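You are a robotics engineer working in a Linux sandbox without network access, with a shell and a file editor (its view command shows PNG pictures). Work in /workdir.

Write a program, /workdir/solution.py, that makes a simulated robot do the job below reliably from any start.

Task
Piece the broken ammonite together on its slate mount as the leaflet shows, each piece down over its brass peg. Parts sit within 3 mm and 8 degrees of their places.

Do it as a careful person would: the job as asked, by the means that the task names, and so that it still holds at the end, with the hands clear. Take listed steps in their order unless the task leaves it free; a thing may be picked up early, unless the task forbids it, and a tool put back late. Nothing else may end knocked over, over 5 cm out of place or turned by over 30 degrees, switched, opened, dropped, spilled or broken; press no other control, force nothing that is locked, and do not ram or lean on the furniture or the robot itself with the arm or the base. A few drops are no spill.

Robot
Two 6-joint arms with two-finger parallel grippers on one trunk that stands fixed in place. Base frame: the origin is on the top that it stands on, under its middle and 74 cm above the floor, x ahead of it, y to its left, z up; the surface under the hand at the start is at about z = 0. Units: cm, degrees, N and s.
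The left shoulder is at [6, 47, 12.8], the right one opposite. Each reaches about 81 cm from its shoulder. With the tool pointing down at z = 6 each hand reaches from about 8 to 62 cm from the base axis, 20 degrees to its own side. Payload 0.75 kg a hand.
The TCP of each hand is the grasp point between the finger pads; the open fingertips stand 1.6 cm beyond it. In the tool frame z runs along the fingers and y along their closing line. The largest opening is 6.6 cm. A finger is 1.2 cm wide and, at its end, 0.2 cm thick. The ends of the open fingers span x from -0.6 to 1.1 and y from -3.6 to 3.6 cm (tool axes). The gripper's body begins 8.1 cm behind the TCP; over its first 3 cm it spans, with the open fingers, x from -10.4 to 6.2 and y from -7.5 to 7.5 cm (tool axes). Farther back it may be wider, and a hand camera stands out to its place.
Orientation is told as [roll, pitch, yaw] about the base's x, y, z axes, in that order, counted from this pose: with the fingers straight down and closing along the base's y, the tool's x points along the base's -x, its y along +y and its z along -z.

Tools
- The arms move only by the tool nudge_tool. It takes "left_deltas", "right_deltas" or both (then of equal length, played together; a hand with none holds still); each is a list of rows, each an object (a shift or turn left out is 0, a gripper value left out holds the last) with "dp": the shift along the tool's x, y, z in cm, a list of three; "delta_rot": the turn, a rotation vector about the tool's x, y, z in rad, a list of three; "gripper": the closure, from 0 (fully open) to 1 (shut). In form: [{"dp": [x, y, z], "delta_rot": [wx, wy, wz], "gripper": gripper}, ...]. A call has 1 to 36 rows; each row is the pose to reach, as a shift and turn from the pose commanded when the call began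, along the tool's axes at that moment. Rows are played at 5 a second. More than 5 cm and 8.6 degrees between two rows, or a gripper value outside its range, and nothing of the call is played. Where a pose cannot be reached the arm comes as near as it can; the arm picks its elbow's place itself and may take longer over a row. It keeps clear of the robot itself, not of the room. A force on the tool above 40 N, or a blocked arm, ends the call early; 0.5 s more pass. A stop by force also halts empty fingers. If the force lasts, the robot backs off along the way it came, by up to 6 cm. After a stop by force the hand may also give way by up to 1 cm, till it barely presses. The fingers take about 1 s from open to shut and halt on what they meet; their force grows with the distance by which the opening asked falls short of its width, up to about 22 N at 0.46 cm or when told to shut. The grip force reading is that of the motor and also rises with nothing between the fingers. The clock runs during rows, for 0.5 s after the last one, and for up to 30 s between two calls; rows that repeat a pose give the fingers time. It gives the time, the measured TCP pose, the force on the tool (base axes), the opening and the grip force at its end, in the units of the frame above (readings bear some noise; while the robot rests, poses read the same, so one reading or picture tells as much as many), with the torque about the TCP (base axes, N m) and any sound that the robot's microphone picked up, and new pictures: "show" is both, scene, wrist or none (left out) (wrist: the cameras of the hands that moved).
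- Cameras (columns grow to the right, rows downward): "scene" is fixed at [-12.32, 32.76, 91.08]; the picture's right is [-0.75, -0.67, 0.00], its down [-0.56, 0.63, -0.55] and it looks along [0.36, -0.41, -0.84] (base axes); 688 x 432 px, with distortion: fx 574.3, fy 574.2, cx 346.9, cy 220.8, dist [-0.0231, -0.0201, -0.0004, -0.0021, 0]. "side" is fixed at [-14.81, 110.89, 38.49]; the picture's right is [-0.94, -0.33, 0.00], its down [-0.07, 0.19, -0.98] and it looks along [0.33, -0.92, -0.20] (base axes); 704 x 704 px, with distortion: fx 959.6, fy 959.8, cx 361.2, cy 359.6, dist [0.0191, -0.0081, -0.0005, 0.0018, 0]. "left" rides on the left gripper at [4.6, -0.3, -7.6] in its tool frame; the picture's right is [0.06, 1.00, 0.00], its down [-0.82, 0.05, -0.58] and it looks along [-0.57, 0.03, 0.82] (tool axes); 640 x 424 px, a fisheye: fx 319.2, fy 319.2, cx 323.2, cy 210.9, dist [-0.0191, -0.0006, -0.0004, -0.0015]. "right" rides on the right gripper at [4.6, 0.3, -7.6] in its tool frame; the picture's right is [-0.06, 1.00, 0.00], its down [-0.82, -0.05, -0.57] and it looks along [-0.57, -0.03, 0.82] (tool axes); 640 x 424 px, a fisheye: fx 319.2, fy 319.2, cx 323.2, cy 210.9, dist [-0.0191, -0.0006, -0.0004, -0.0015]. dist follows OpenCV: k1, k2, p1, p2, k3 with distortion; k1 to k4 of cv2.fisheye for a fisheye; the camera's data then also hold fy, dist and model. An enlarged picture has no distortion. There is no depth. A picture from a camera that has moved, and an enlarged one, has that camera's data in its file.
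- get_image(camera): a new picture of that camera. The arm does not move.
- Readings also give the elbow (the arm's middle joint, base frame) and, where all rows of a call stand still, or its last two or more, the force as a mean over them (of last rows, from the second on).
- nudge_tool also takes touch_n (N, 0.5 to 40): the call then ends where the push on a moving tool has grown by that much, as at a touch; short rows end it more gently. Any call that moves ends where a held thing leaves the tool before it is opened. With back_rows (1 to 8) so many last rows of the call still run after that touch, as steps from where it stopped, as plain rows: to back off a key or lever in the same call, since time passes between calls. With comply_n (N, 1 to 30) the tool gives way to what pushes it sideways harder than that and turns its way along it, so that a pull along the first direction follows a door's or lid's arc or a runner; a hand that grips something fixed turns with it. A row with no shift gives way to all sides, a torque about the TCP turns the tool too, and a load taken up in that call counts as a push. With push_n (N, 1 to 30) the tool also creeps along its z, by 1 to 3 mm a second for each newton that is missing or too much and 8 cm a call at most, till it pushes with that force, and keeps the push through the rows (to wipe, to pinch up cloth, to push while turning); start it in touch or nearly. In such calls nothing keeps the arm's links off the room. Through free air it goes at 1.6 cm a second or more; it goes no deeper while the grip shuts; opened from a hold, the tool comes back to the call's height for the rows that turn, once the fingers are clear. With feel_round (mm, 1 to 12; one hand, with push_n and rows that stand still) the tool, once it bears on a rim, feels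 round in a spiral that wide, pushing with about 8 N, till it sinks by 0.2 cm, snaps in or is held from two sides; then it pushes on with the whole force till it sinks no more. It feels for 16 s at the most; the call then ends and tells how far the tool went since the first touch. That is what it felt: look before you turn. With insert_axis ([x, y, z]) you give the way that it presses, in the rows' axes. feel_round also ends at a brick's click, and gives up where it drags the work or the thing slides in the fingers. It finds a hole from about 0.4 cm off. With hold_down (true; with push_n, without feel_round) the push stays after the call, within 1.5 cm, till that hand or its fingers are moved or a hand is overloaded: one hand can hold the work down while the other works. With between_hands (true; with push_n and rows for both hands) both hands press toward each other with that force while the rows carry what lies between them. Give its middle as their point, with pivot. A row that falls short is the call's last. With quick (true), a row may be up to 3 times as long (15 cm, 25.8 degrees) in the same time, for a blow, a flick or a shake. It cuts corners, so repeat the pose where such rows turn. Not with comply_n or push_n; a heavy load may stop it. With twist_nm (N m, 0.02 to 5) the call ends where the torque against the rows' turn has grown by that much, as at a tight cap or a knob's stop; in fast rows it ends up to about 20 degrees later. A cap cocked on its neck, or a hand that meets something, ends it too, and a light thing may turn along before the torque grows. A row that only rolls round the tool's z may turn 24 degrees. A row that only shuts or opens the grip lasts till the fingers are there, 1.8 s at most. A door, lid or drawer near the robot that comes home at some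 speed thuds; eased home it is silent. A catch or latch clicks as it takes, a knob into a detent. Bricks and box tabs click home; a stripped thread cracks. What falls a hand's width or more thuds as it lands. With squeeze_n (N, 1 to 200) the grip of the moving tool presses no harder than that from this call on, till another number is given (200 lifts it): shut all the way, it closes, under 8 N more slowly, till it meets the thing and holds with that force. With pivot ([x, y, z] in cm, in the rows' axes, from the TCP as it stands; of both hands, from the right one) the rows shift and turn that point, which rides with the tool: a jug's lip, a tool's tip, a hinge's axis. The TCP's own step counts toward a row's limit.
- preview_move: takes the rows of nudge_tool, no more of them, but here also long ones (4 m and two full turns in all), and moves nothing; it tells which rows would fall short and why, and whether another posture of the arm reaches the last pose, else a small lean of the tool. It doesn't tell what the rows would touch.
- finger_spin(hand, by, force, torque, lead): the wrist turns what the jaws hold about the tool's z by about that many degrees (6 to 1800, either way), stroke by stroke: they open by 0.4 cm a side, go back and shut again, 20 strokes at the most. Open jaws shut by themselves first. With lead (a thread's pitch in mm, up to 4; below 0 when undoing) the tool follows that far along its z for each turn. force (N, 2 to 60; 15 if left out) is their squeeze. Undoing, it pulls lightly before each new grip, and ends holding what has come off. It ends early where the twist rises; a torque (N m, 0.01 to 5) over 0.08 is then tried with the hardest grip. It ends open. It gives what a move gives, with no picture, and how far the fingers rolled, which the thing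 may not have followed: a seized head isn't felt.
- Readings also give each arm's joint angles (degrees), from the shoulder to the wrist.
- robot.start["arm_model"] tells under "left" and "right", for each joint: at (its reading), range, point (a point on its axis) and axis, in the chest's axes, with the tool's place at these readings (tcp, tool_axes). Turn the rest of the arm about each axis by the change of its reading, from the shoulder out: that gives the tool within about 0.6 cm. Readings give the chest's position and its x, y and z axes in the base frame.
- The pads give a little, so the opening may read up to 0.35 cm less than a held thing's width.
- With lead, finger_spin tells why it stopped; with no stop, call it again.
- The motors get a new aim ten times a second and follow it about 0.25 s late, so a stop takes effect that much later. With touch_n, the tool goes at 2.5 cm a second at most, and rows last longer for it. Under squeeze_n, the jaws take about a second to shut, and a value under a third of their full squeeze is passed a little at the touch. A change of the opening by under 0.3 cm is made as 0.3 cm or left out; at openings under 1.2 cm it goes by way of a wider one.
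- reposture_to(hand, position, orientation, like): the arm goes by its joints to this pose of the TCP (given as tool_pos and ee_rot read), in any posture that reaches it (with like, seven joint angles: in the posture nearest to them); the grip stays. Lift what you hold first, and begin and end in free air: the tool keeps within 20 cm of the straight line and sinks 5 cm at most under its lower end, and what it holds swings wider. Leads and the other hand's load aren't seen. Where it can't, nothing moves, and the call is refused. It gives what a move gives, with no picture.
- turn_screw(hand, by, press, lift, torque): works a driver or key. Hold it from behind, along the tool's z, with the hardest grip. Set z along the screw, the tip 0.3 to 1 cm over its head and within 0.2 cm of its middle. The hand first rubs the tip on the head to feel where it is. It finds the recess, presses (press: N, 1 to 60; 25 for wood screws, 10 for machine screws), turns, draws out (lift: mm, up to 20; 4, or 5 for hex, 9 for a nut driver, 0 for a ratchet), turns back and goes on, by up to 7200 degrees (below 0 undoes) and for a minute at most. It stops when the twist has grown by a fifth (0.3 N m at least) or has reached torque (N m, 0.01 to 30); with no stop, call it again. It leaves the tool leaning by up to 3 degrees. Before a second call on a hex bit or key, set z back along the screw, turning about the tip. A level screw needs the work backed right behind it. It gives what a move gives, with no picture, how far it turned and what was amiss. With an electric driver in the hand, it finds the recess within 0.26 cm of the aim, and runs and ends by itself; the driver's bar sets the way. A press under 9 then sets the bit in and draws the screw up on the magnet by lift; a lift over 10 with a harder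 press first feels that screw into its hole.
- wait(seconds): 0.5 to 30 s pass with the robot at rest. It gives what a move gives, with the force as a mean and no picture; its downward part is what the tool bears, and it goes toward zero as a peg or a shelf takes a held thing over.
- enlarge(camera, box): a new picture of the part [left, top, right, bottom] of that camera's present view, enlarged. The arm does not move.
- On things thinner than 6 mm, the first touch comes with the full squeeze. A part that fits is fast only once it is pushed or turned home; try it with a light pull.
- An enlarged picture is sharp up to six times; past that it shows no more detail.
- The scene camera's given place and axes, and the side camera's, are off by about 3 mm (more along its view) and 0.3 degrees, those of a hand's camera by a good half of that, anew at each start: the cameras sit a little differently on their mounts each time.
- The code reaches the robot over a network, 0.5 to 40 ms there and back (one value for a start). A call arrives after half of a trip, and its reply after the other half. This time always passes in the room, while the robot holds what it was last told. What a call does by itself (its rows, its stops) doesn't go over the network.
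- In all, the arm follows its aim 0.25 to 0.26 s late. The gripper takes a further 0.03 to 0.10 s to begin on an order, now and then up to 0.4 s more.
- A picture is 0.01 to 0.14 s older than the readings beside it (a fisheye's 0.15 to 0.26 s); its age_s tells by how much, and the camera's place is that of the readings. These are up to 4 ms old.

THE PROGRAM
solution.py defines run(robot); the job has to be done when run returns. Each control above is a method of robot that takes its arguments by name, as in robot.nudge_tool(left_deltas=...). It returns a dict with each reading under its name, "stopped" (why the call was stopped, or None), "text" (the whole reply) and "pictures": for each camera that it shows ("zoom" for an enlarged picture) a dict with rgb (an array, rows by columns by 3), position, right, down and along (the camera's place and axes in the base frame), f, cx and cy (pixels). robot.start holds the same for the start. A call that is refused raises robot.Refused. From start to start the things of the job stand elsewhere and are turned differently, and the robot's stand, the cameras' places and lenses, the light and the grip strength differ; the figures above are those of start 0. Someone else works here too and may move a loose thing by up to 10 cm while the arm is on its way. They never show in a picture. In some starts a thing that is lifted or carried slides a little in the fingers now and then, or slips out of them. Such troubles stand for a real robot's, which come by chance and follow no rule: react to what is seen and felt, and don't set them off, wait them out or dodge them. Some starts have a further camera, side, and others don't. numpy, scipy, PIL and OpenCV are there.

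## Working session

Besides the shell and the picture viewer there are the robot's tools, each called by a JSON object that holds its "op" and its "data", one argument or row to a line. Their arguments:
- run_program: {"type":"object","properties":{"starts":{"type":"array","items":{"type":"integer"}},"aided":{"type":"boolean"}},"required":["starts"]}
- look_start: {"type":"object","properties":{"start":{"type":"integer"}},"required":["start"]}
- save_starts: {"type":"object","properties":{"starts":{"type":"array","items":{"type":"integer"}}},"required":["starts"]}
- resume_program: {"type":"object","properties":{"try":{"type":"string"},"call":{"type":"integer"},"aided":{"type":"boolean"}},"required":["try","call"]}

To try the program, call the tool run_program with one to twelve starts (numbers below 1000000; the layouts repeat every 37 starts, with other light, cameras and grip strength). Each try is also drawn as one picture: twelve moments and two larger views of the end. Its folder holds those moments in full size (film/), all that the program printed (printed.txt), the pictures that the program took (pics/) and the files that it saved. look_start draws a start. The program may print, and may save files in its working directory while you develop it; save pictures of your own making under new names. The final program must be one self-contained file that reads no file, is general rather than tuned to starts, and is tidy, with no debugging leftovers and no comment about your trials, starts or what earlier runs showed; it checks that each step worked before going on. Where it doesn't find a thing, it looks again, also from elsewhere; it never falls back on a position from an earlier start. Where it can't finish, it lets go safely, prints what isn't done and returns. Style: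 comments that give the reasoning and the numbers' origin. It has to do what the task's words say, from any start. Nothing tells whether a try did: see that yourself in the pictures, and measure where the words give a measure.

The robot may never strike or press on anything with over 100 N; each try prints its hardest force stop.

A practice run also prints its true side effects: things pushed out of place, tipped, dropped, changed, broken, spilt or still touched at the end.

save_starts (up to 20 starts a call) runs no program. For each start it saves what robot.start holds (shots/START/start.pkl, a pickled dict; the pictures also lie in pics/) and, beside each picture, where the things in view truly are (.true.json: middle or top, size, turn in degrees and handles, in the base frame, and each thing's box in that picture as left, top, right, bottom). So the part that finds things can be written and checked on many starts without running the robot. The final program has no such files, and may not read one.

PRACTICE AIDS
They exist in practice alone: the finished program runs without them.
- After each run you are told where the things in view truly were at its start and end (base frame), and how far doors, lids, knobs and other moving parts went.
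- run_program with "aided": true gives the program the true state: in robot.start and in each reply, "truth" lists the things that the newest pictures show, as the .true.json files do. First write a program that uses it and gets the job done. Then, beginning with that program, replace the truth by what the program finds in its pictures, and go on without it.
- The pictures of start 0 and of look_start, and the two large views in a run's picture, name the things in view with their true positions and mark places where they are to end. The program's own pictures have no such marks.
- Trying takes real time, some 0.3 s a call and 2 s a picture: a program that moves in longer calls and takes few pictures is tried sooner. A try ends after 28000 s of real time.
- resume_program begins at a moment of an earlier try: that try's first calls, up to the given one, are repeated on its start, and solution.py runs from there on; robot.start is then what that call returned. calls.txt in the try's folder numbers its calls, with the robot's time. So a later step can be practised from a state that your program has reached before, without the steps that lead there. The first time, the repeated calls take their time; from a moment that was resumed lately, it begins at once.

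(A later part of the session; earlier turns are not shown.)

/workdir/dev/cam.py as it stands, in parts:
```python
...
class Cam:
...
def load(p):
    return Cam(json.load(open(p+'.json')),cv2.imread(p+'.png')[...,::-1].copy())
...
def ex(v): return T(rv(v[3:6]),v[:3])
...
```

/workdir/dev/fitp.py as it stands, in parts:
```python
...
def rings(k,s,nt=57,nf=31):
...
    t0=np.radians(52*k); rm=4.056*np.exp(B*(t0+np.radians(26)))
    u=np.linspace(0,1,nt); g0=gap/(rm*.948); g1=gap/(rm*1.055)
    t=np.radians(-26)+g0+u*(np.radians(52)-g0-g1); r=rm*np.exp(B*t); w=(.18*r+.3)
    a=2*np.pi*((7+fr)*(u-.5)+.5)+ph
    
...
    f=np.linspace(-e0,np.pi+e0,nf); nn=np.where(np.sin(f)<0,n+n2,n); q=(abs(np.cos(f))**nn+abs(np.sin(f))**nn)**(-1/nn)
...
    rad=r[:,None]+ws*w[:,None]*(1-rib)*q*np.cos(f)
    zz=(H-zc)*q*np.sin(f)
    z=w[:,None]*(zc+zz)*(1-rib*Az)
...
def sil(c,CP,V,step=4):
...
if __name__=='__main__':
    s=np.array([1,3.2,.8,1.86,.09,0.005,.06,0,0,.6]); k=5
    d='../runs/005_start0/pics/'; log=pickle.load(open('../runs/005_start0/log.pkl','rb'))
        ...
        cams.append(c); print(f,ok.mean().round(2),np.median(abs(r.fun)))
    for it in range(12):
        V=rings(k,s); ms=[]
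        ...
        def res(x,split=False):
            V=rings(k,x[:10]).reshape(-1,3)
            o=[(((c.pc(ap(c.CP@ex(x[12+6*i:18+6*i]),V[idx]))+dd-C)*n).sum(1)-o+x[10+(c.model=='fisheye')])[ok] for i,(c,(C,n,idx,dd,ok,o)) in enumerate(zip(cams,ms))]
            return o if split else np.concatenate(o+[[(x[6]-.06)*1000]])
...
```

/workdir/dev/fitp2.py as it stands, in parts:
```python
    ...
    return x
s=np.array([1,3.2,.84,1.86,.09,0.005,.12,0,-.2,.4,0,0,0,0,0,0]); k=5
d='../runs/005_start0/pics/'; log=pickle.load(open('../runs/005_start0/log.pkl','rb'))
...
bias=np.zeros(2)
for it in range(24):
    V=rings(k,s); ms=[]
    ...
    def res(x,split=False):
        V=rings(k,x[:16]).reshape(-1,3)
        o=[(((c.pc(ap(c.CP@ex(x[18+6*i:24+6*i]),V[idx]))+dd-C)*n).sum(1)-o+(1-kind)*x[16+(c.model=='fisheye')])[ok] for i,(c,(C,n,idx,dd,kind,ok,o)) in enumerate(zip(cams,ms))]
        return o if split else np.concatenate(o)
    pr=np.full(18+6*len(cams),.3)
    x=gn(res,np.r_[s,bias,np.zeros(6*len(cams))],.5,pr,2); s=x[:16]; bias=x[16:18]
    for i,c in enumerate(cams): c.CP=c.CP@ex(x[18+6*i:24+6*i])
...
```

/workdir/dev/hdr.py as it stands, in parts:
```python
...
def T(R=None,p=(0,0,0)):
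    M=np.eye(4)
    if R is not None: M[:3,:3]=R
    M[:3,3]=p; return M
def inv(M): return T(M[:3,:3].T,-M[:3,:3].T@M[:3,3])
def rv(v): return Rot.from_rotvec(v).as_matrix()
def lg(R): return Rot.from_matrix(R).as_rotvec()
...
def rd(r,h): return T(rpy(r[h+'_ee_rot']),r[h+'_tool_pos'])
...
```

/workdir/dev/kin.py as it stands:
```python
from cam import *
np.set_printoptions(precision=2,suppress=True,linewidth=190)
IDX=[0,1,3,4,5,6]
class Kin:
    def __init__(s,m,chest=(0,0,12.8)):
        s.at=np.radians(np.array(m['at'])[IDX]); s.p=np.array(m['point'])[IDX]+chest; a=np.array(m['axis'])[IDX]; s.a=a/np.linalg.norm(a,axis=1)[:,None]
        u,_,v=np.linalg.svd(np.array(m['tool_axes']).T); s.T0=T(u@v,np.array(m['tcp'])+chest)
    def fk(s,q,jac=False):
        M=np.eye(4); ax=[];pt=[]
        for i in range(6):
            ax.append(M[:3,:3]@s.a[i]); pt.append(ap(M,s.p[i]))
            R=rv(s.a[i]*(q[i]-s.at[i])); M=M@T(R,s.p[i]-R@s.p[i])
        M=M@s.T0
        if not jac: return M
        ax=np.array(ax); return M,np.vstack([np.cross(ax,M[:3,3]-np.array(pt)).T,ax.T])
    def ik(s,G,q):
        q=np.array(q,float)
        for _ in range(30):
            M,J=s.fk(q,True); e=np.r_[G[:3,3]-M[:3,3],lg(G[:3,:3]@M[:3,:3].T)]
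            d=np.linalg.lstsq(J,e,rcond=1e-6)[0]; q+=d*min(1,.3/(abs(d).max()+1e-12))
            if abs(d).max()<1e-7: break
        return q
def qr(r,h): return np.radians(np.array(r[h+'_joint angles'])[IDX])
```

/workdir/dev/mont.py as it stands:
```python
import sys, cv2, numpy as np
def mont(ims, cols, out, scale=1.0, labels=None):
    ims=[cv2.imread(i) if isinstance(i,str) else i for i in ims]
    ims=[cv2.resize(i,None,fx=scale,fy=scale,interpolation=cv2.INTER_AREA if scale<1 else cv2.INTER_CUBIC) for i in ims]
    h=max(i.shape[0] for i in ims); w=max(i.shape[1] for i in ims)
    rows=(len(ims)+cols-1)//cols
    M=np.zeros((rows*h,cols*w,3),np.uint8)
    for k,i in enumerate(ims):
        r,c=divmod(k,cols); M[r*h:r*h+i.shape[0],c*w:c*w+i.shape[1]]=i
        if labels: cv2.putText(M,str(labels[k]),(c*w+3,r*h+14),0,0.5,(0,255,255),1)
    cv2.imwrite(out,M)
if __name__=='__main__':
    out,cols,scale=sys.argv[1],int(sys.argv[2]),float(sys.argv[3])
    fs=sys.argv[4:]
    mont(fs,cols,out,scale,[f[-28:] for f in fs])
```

View /workdir/dev/v/a.png

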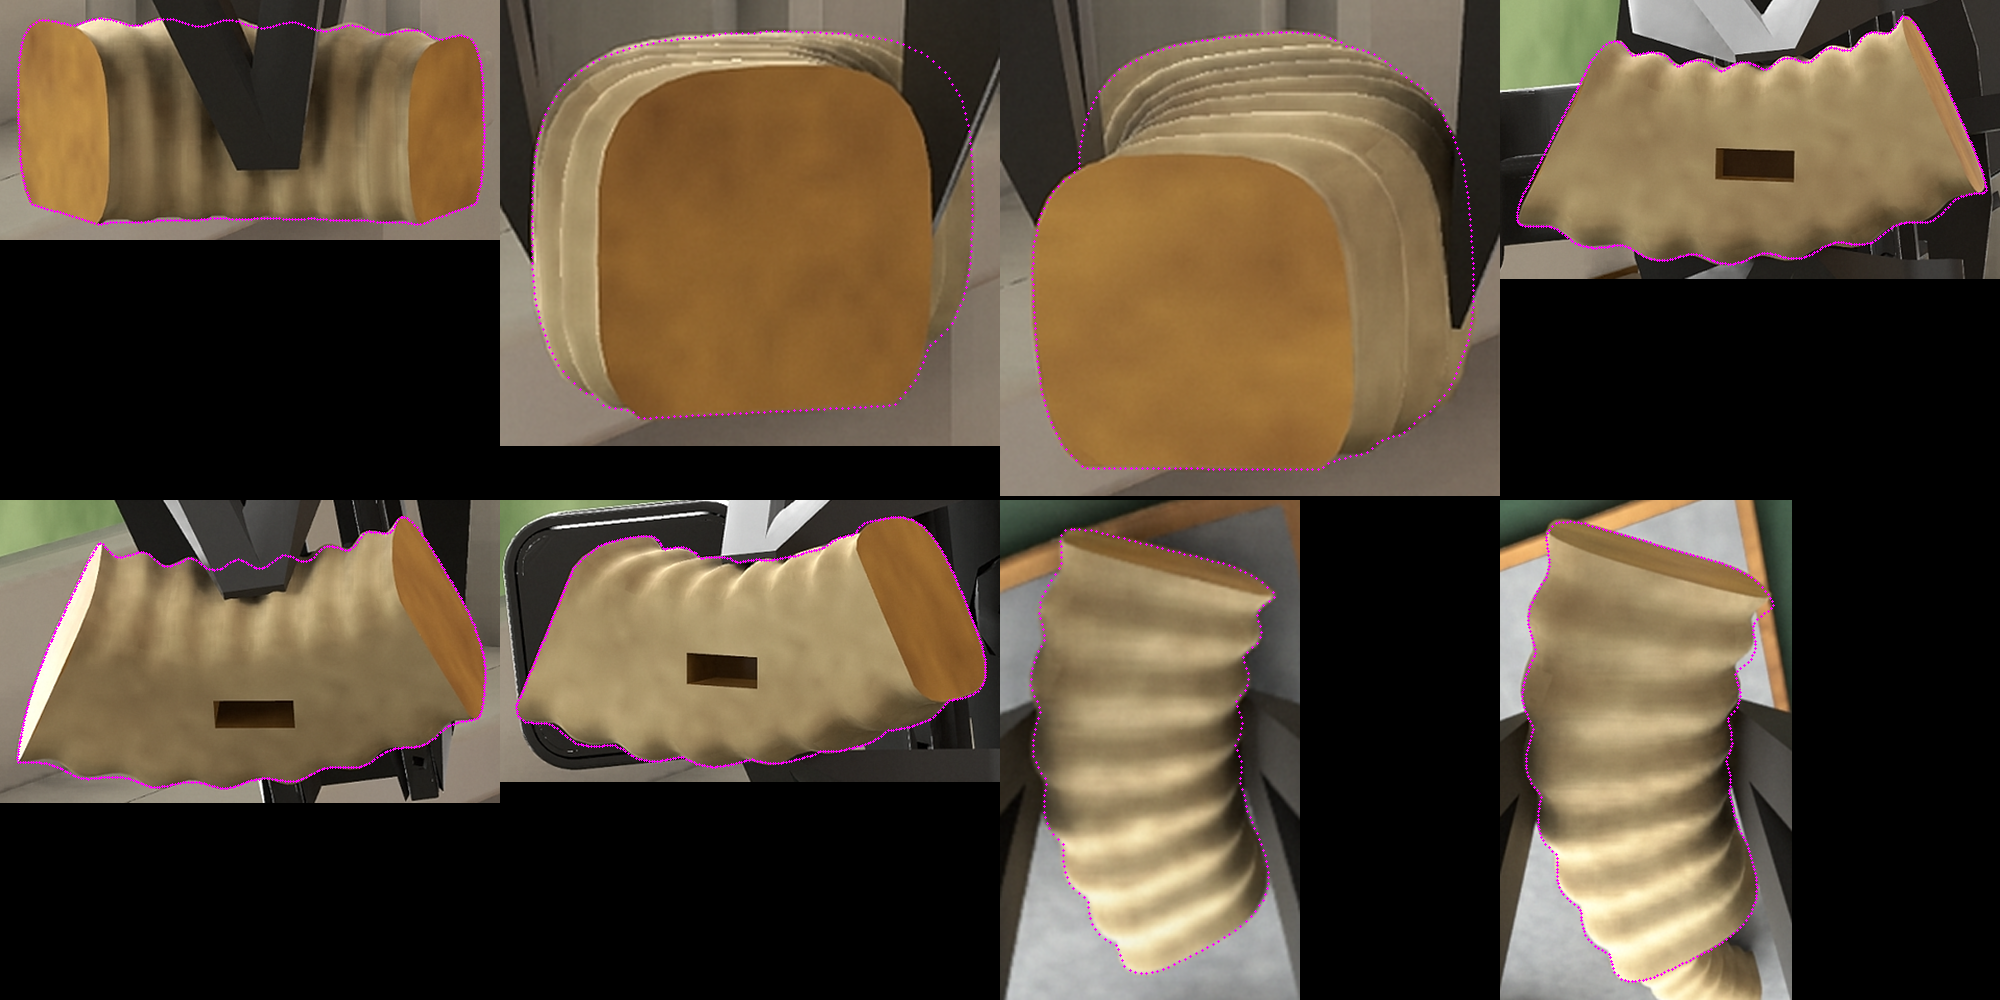

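```bash
cd /workdir/dev; python3 - <<'E'
s=open('fitp.py').read()
s=s.replace("ws,n,zc,H,A,A2,gap,ph,fr,Az=s","ws,n,zc,H,A,A2,gap,ph,fr,Az,par,d0,d1,Ain,lean,n2=s")
s=s.replace("rib=(A*(1-np.cos(a))/2+A2*(1-np.cos(2*a))/2)[:,None]\n","\n")
s=s.replace("q=(abs(np.cos(f))**n+abs(np.sin(f))**n)**(-1/n)","nn=np.where(np.sin(f)<0,n+n2,n); q=(abs(np.cos(f))**nn+abs(np.sin(f))**nn)**(-1/nn)\n    a=a[:,None]+lean*np.cos(f); rib=(A*(1-np.cos(a))/2+A2*(1-np.cos(2*a))/2)*(1+Ain*np.cos(f))")
s=s.replace("f0=np.arcsin(min(1,(zc/(H-zc)))**(n/2)); e0=np.arctan2(np.sin(f0)**(2/n),np.cos(f0)**(2/n))","m=n+n2; f0=np.arcsin(min(1,(zc/(H-zc)))**(m/2)); e0=np.arctan2(np.sin(f0)**(2/m),np.cos(f0)**(2/m))")
s=s.replace("return np.stack([rad*np.sin(t)[:,None],rm-rad*np.cos(t)[:,None],z],-1)","t=t[:,None]+((1-2*u)[:,None]*par*(rad/r[:,None]-1)+z*(d0*(1-u)+d1*u)[:,None])/rad\n    return np.stack([rad*np.sin(t),rm-rad*np.cos(t),z],-1)")
open('fitp.py','w').write(s)
s=open('fitp2.py').read()
s=s.replace("s=np.array([1,3.2,.8,1.86,.09,0.005,.06,0,0,.6])","s=np.array([1,3.2,.84,1.86,.09,0.005,.12,0,-.2,.4,0,0,0,0,0,0])")
s=s.replace("x[:10]","x[:16]").replace("x[12+6*i:18+6*i]","x[18+6*i:24+6*i]").replace("x[10+(","x[16+(").replace("12+6*len","18+6*len").replace("; pr[6]=1e-5","").replace("x[10:12]","x[16:18]").replace("x[:12]","x[:18]").replace("range(12)","range(24)").replace("it%3==2","it%6==5")
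open('fitp2.py','w').write(s)
E
python3 fitp2.py
```

```text
[ 1.0354  3.2851  0.8652  1.882   0.0964  0.0063  0.0548 -0.0067 -0.221   0.3892  0.0237  0.0038  0.0001  0.0533  0.0354 -0.0685  0.923   0.5677] [0.41, 0.35, 0.36, 0.76, 0.69, 0.59, 0.32, 0.56, 0.31, 0.4, 0.66]
[ 1.0372  3.2707  0.8858  1.8874  0.0931  0.0044  0.04   -0.0293 -0.226   0.4252  0.0311  0.0045 -0.001   0.0975  0.062   0.2866  1.1169  0.614 ] [0.32, 0.24, 0.33, 0.73, 0.51, 0.53, 0.29, 0.51, 0.3, 0.31, 0.73]
[ 1.0402  3.2689  0.8887  1.8944  0.0931  0.0008  0.0262 -0.0432 -0.2298  0.4341  0.039   0.0048 -0.0004  0.0964  0.0719  0.2831  1.1179  0.6842] [0.34, 0.27, 0.31, 0.73, 0.53, 0.49, 0.3, 0.49, 0.33, 0.29, 0.8]
[ 1.042   3.2703  0.89    1.8991  0.0937 -0.0009  0.0172 -0.0498 -0.2281  0.4322  0.0475  0.0047  0.0005  0.1068  0.076   0.2636  1.1293  0.6977] [0.33, 0.28, 0.34, 0.76, 0.55, 0.5, 0.32, 0.64, 0.33, 0.31, 0.62]
[-0.0654  0.1937  3.2447] [ 1.1259 -1.2867 -7.8826]
[-0.2935  0.3112  2.2306] [ 1.889  -1.5359 -8.1834]
[0.0092 0.3253 2.3415] [ 1.3788 -0.8978 -8.0291]
[-0.2828  0.3087  2.0257] [ 3.4174 -0.2078 -7.8697]
[-0.3088  0.2995  2.9156] [ 1.622  -1.4679 -7.6303]
[-0.3935  0.3649  2.4045] [ 1.0001 -2.9171 -7.5884]
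[-0.0017 -0.1892  2.7935] [ 3.6234 -0.3751 -7.4031]
[-0.0279 -0.0957  2.7767] [ 0.9365  2.0915 -7.3857]
[-0.1462 -0.7536  2.9292] [ 4.2596 -0.2053 -0.7237]
[-0.2892 -0.7759  5.4902] [ 3.2933  0.9745 -0.5816]
[-1.0175 -0.0038  9.2672] [-8.4159 -5.597  -0.5474]
[-0.6522  0.309 ]
[0.6771 0.3044]
[-0.6528 -0.2042]
[ 0.6774 -0.209 ]
```

```bash
cd /workdir/dev
cat > /tmp/a.py <<'E'
import sys; sys.path.insert(0,'/workdir/dev')
from kin import *
from scipy.optimize import least_squares
log=pickle.load(open('../runs/005_start0/log.pkl','rb'))
K=Kin(log[0][2]['arm_model']['right']); i=0
for n,kw,r,tag in log:
    if tag and i<25:
        i+=1; qq=qr(r,'right'); print(np.degrees(K.ik(tag[2],qq)-qq), np.degrees(lg(K.fk(qq)[:3,:3]@rd(r,'right')[:3,:3].T)))
log=pickle.load(open('../runs/004_start0/log.pkl','rb'))
q,cm=pickle.load(open('fitm.pkl','rb')); cm=cm[5:]
HE=inv(K.T0)@Cam(log[0][2]['pictures']['right']).T; print(HE)
D=[];i=0
for n,kw,r,tag in log:
    if n in('wait','start'): last=r
    if n in('get_image','start'):
        c=Cam(r['pictures']['right']); Tr=c.T@inv(HE); qi=K.ik(Tr,qr(last,'right')); D.append((qi,cm[i][1])); i+=1
        print(rd(last,'right')[:3,3]-Tr[:3,3],np.degrees(lg(rd(last,'right')[:3,:3]@Tr[:3,:3].T)),np.degrees(qi-qr(last,'right')))
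def res(x,pr=True):
    o=[]
    for q,CM in D:
        a2=q[1]+.197;a3=q[1]+q[2];a5=a3+q[4]
        sag=np.array([0,x[16]*np.sin(a2)+x[17]*np.sin(a3),x[18]*np.sin(a3),0,x[19]*np.sin(a5),0])
        C=K.fk(q+x[:6]+sag)@HE@ex(x[6:12]); M=T(rv([0,0,-np.pi/2+x[14]]),[32.5+x[12],-6+x[13],1.5])
        CM=CM.copy(); CM[:3,3]*=1+x[15]
        E=HE@inv(C)@M@inv(CM)@inv(HE); o.append(np.r_[E[:3,3]/.02,lg(E[:3,:3])/.001])
    if not pr: return np.array(o)*[.2,.2,.2,.057,.057,.057]
    return np.r_[np.concatenate(o),x/np.r_[[.05]*6,[.2]*3,[.003]*3,.05,.05,.005,.05,[.03]*4]]
x=least_squares(res,np.zeros(20)).x; print(res(x,False)); print(np.degrees(x[:6]),x[6:9],np.degrees(x[9:12]),x[12:15],'scale%',x[15]*100,np.degrees(x[16:]))
E
python3 /tmp/a.py
```

```text
[ 0.21 -0.47 -0.47 -0.06  0.06  0.26] [-0.03 -0.   -0.06]
[ 0.11 -0.57 -0.27  0.14 -0.14  0.26] [-0.02  0.01  0.03]
[ 0.21 -0.27 -0.37  0.04  0.16  0.06] [ 0.05 -0.05 -0.02]
[ 0.11 -0.37 -0.17  0.14  0.16  0.16] [-0.02  0.04  0.06]
[ 0.11 -0.47 -0.07  0.34 -0.04  0.26] [-0.   -0.02 -0.06]
[ 0.21 -0.17 -0.27  0.14  0.26  0.06] [ 0.12 -0.05 -0.04]
[ 0.11 -0.47 -0.07  0.24  0.16  0.16] [-0.02  0.08  0.02]
[ 0.21 -0.27 -0.07  0.04  0.26  0.36] [-0.08  0.02  0.04]
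[ 0.21 -0.17 -0.07  0.24  0.46  0.46] [ 0.06 -0.1   0.01]
[ 0.11 -0.57 -0.27  0.04  0.16  0.26] [-0.01  0.    0.  ]
[ 0.01 -0.87 -0.47 -0.16 -0.04  0.06] [-0.01  0.    0.  ]
[-0.09 -1.17 -0.47 -0.26 -0.24 -0.14] [0.02 0.02 0.03]
[-0.19 -1.47 -0.57 -0.16 -0.34 -0.34] [-0.05 -0.04  0.09]
[-0.29 -1.77 -0.67 -0.06 -0.14 -0.04] [ 0.06 -0.01  0.05]
[-0.09 -2.07 -0.57 -0.26 -0.24 -0.04] [ 0.02  0.01 -0.03]
[-0.19 -2.37 -0.57  0.04 -0.14 -0.24] [-0.09  0.03 -0.03]
[-0.19 -2.57 -0.67 -0.16 -0.34 -0.34] [ 0.09  0.04 -0.03]
[-0.19 -2.77 -0.37 -0.16 -0.44 -0.44] [0.09 0.02 0.02]
[-0.19 -2.87 -0.47 -0.16 -0.34 -0.14] [ 0.02  0.06 -0.03]
[-0.19 -2.97 -0.27 -0.16 -0.34 -0.34] [ 0.01 -0.02  0.01]
[-0.09 -2.87 -0.47 -0.16 -0.24 -0.44] [-0.09 -0.04 -0.06]
[-0.09 -2.87 -0.57 -0.26 -0.24 -0.04] [-0.04 -0.03  0.05]
[-0.09 -2.97 -0.37 -0.36 -0.44 -0.14] [-0.08 -0.03  0.06]
[-0.19 -2.97 -0.27 -0.06 -0.44 -0.34] [-0.06  0.03  0.02]
[-0.09 -2.67 -0.47 -0.26 -0.04  0.06] [ 0.04 -0.02 -0.  ]
[[-0.06 -0.82 -0.57  4.6 ]
 [ 1.   -0.05 -0.03  0.27]
 [ 0.   -0.57  0.82 -7.54]
 [ 0.    0.    0.    1.  ]]
[0. 0. 0.] [-0.02 -0.02  0.05] [-0.04 -0.01  0.01  0.04 -0.02 -0.04]
[-0.06  0.04 -0.03] [ 0.04 -0.03 -0.04] [-0.04  0.2  -0.38  0.1   0.15  0.09]
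[-0.05  0.01 -0.02] [-0.02 -0.05  0.01] [-0.08  0.05 -0.13  0.03  0.06  0.03]
[-0.01  0.01 -0.01] [-0.02  0.02  0.02] [-0.02  0.04 -0.09 -0.04  0.03  0.03]
[0.02 0.01 0.02] [ 0.03 -0.   -0.03] [ 0.03 -0.    0.12 -0.04 -0.1  -0.04]
[-0.    0.01  0.03] [ 0.05 -0.04  0.06] [-0.02  0.01  0.03 -0.01 -0.05 -0.  ]
[ 0.02  0.07 -0.  ] [-0.03 -0.07 -0.01] [-0.03 -0.11  0.1   0.08 -0.09 -0.03]
[-0.01  0.05 -0.  ] [-0.08 -0.05  0.07] [-0.14 -0.08  0.14  0.11 -0.12 -0.12]
[-0.02  0.04 -0.01] [-0.06 -0.11 -0.03] [-0.13 -0.05 -0.04  0.08  0.03 -0.12]
[-0.06  0.02  0.01] [ 0.04 -0.12  0.01] [-0.1   0.18 -0.29  0.1   0.2  -0.13]
[0.   0.03 0.01] [-0.07 -0.06  0.05] [-0.11  0.01  0.06  0.09  0.01 -0.11]
[-0.    0.01 -0.  ] [-0.01  0.   -0.03] [-0.02  0.    0.05  0.   -0.02 -0.02]
[ 0.02 -0.02 -0.  ] [ 0.    0.03 -0.01] [-0.03  0.01 -0.03 -0.02  0.07  0.05]
[-0.03  0.   -0.  ] [ 0.09 -0.05 -0.03] [-0.01  0.12 -0.17  0.03  0.19  0.01]
[-0.02 -0.02  0.02] [ 0.05 -0.1  -0.02] [-0.06  0.16 -0.29  0.08  0.22 -0.02]
[-0.03 -0.01  0.02] [ 0.08 -0.06  0.01] [-0.07  0.4  -0.64  0.05  0.35 -0.01]
[-0.03 -0.02 -0.01] [-0.05 -0.02 -0.02] [-0.04  0.06 -0.09  0.04  0.08 -0.01]
[[ 0.79  0.85 -0.2   0.03 -0.11 -0.08]
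 [ 0.29  0.04 -0.46 -0.06  0.04 -0.17]
 [ 0.05  0.07 -0.46 -0.01  0.06 -0.06]
 [-0.16  0.1  -0.19 -0.02  0.08  0.01]
 [-0.18  0.06 -0.01  0.09 -0.    0.08]
 [-0.02 -0.06 -0.11  0.   -0.02  0.06]
 [-0.19 -0.25 -0.09  0.02 -0.05  0.04]
 [-0.13 -0.14  0.04 -0.02 -0.    0.02]
 [ 0.2  -0.24 -0.16  0.04  0.04  0.03]
 [-0.07  0.3  -0.13  0.05  0.12  0.02]
 [-0.02  0.07  0.09 -0.   -0.06 -0.01]
 [ 0.06 -0.07  0.24  0.06 -0.04  0.05]
 [-0.12  0.08  0.26  0.01 -0.09  0.04]
 [-0.14 -0.05  0.2  -0.09  0.02  0.01]
 [-0.29 -0.14  0.34 -0.1   0.02 -0.05]
 [-0.32 -0.3   0.41 -0.06  0.02 -0.07]
 [ 0.23 -0.32  0.22  0.07 -0.03  0.07]]
[-0.77  0.42  0.67  2.09 -1.03  4.15] [ 0.03  0.04 -0.07] [ 0.02 -0.01  0.01] [0.11 0.15 0.01] scale% -1.150451797518389 [ 0.24 -0.91 -0.03  0.12]
```

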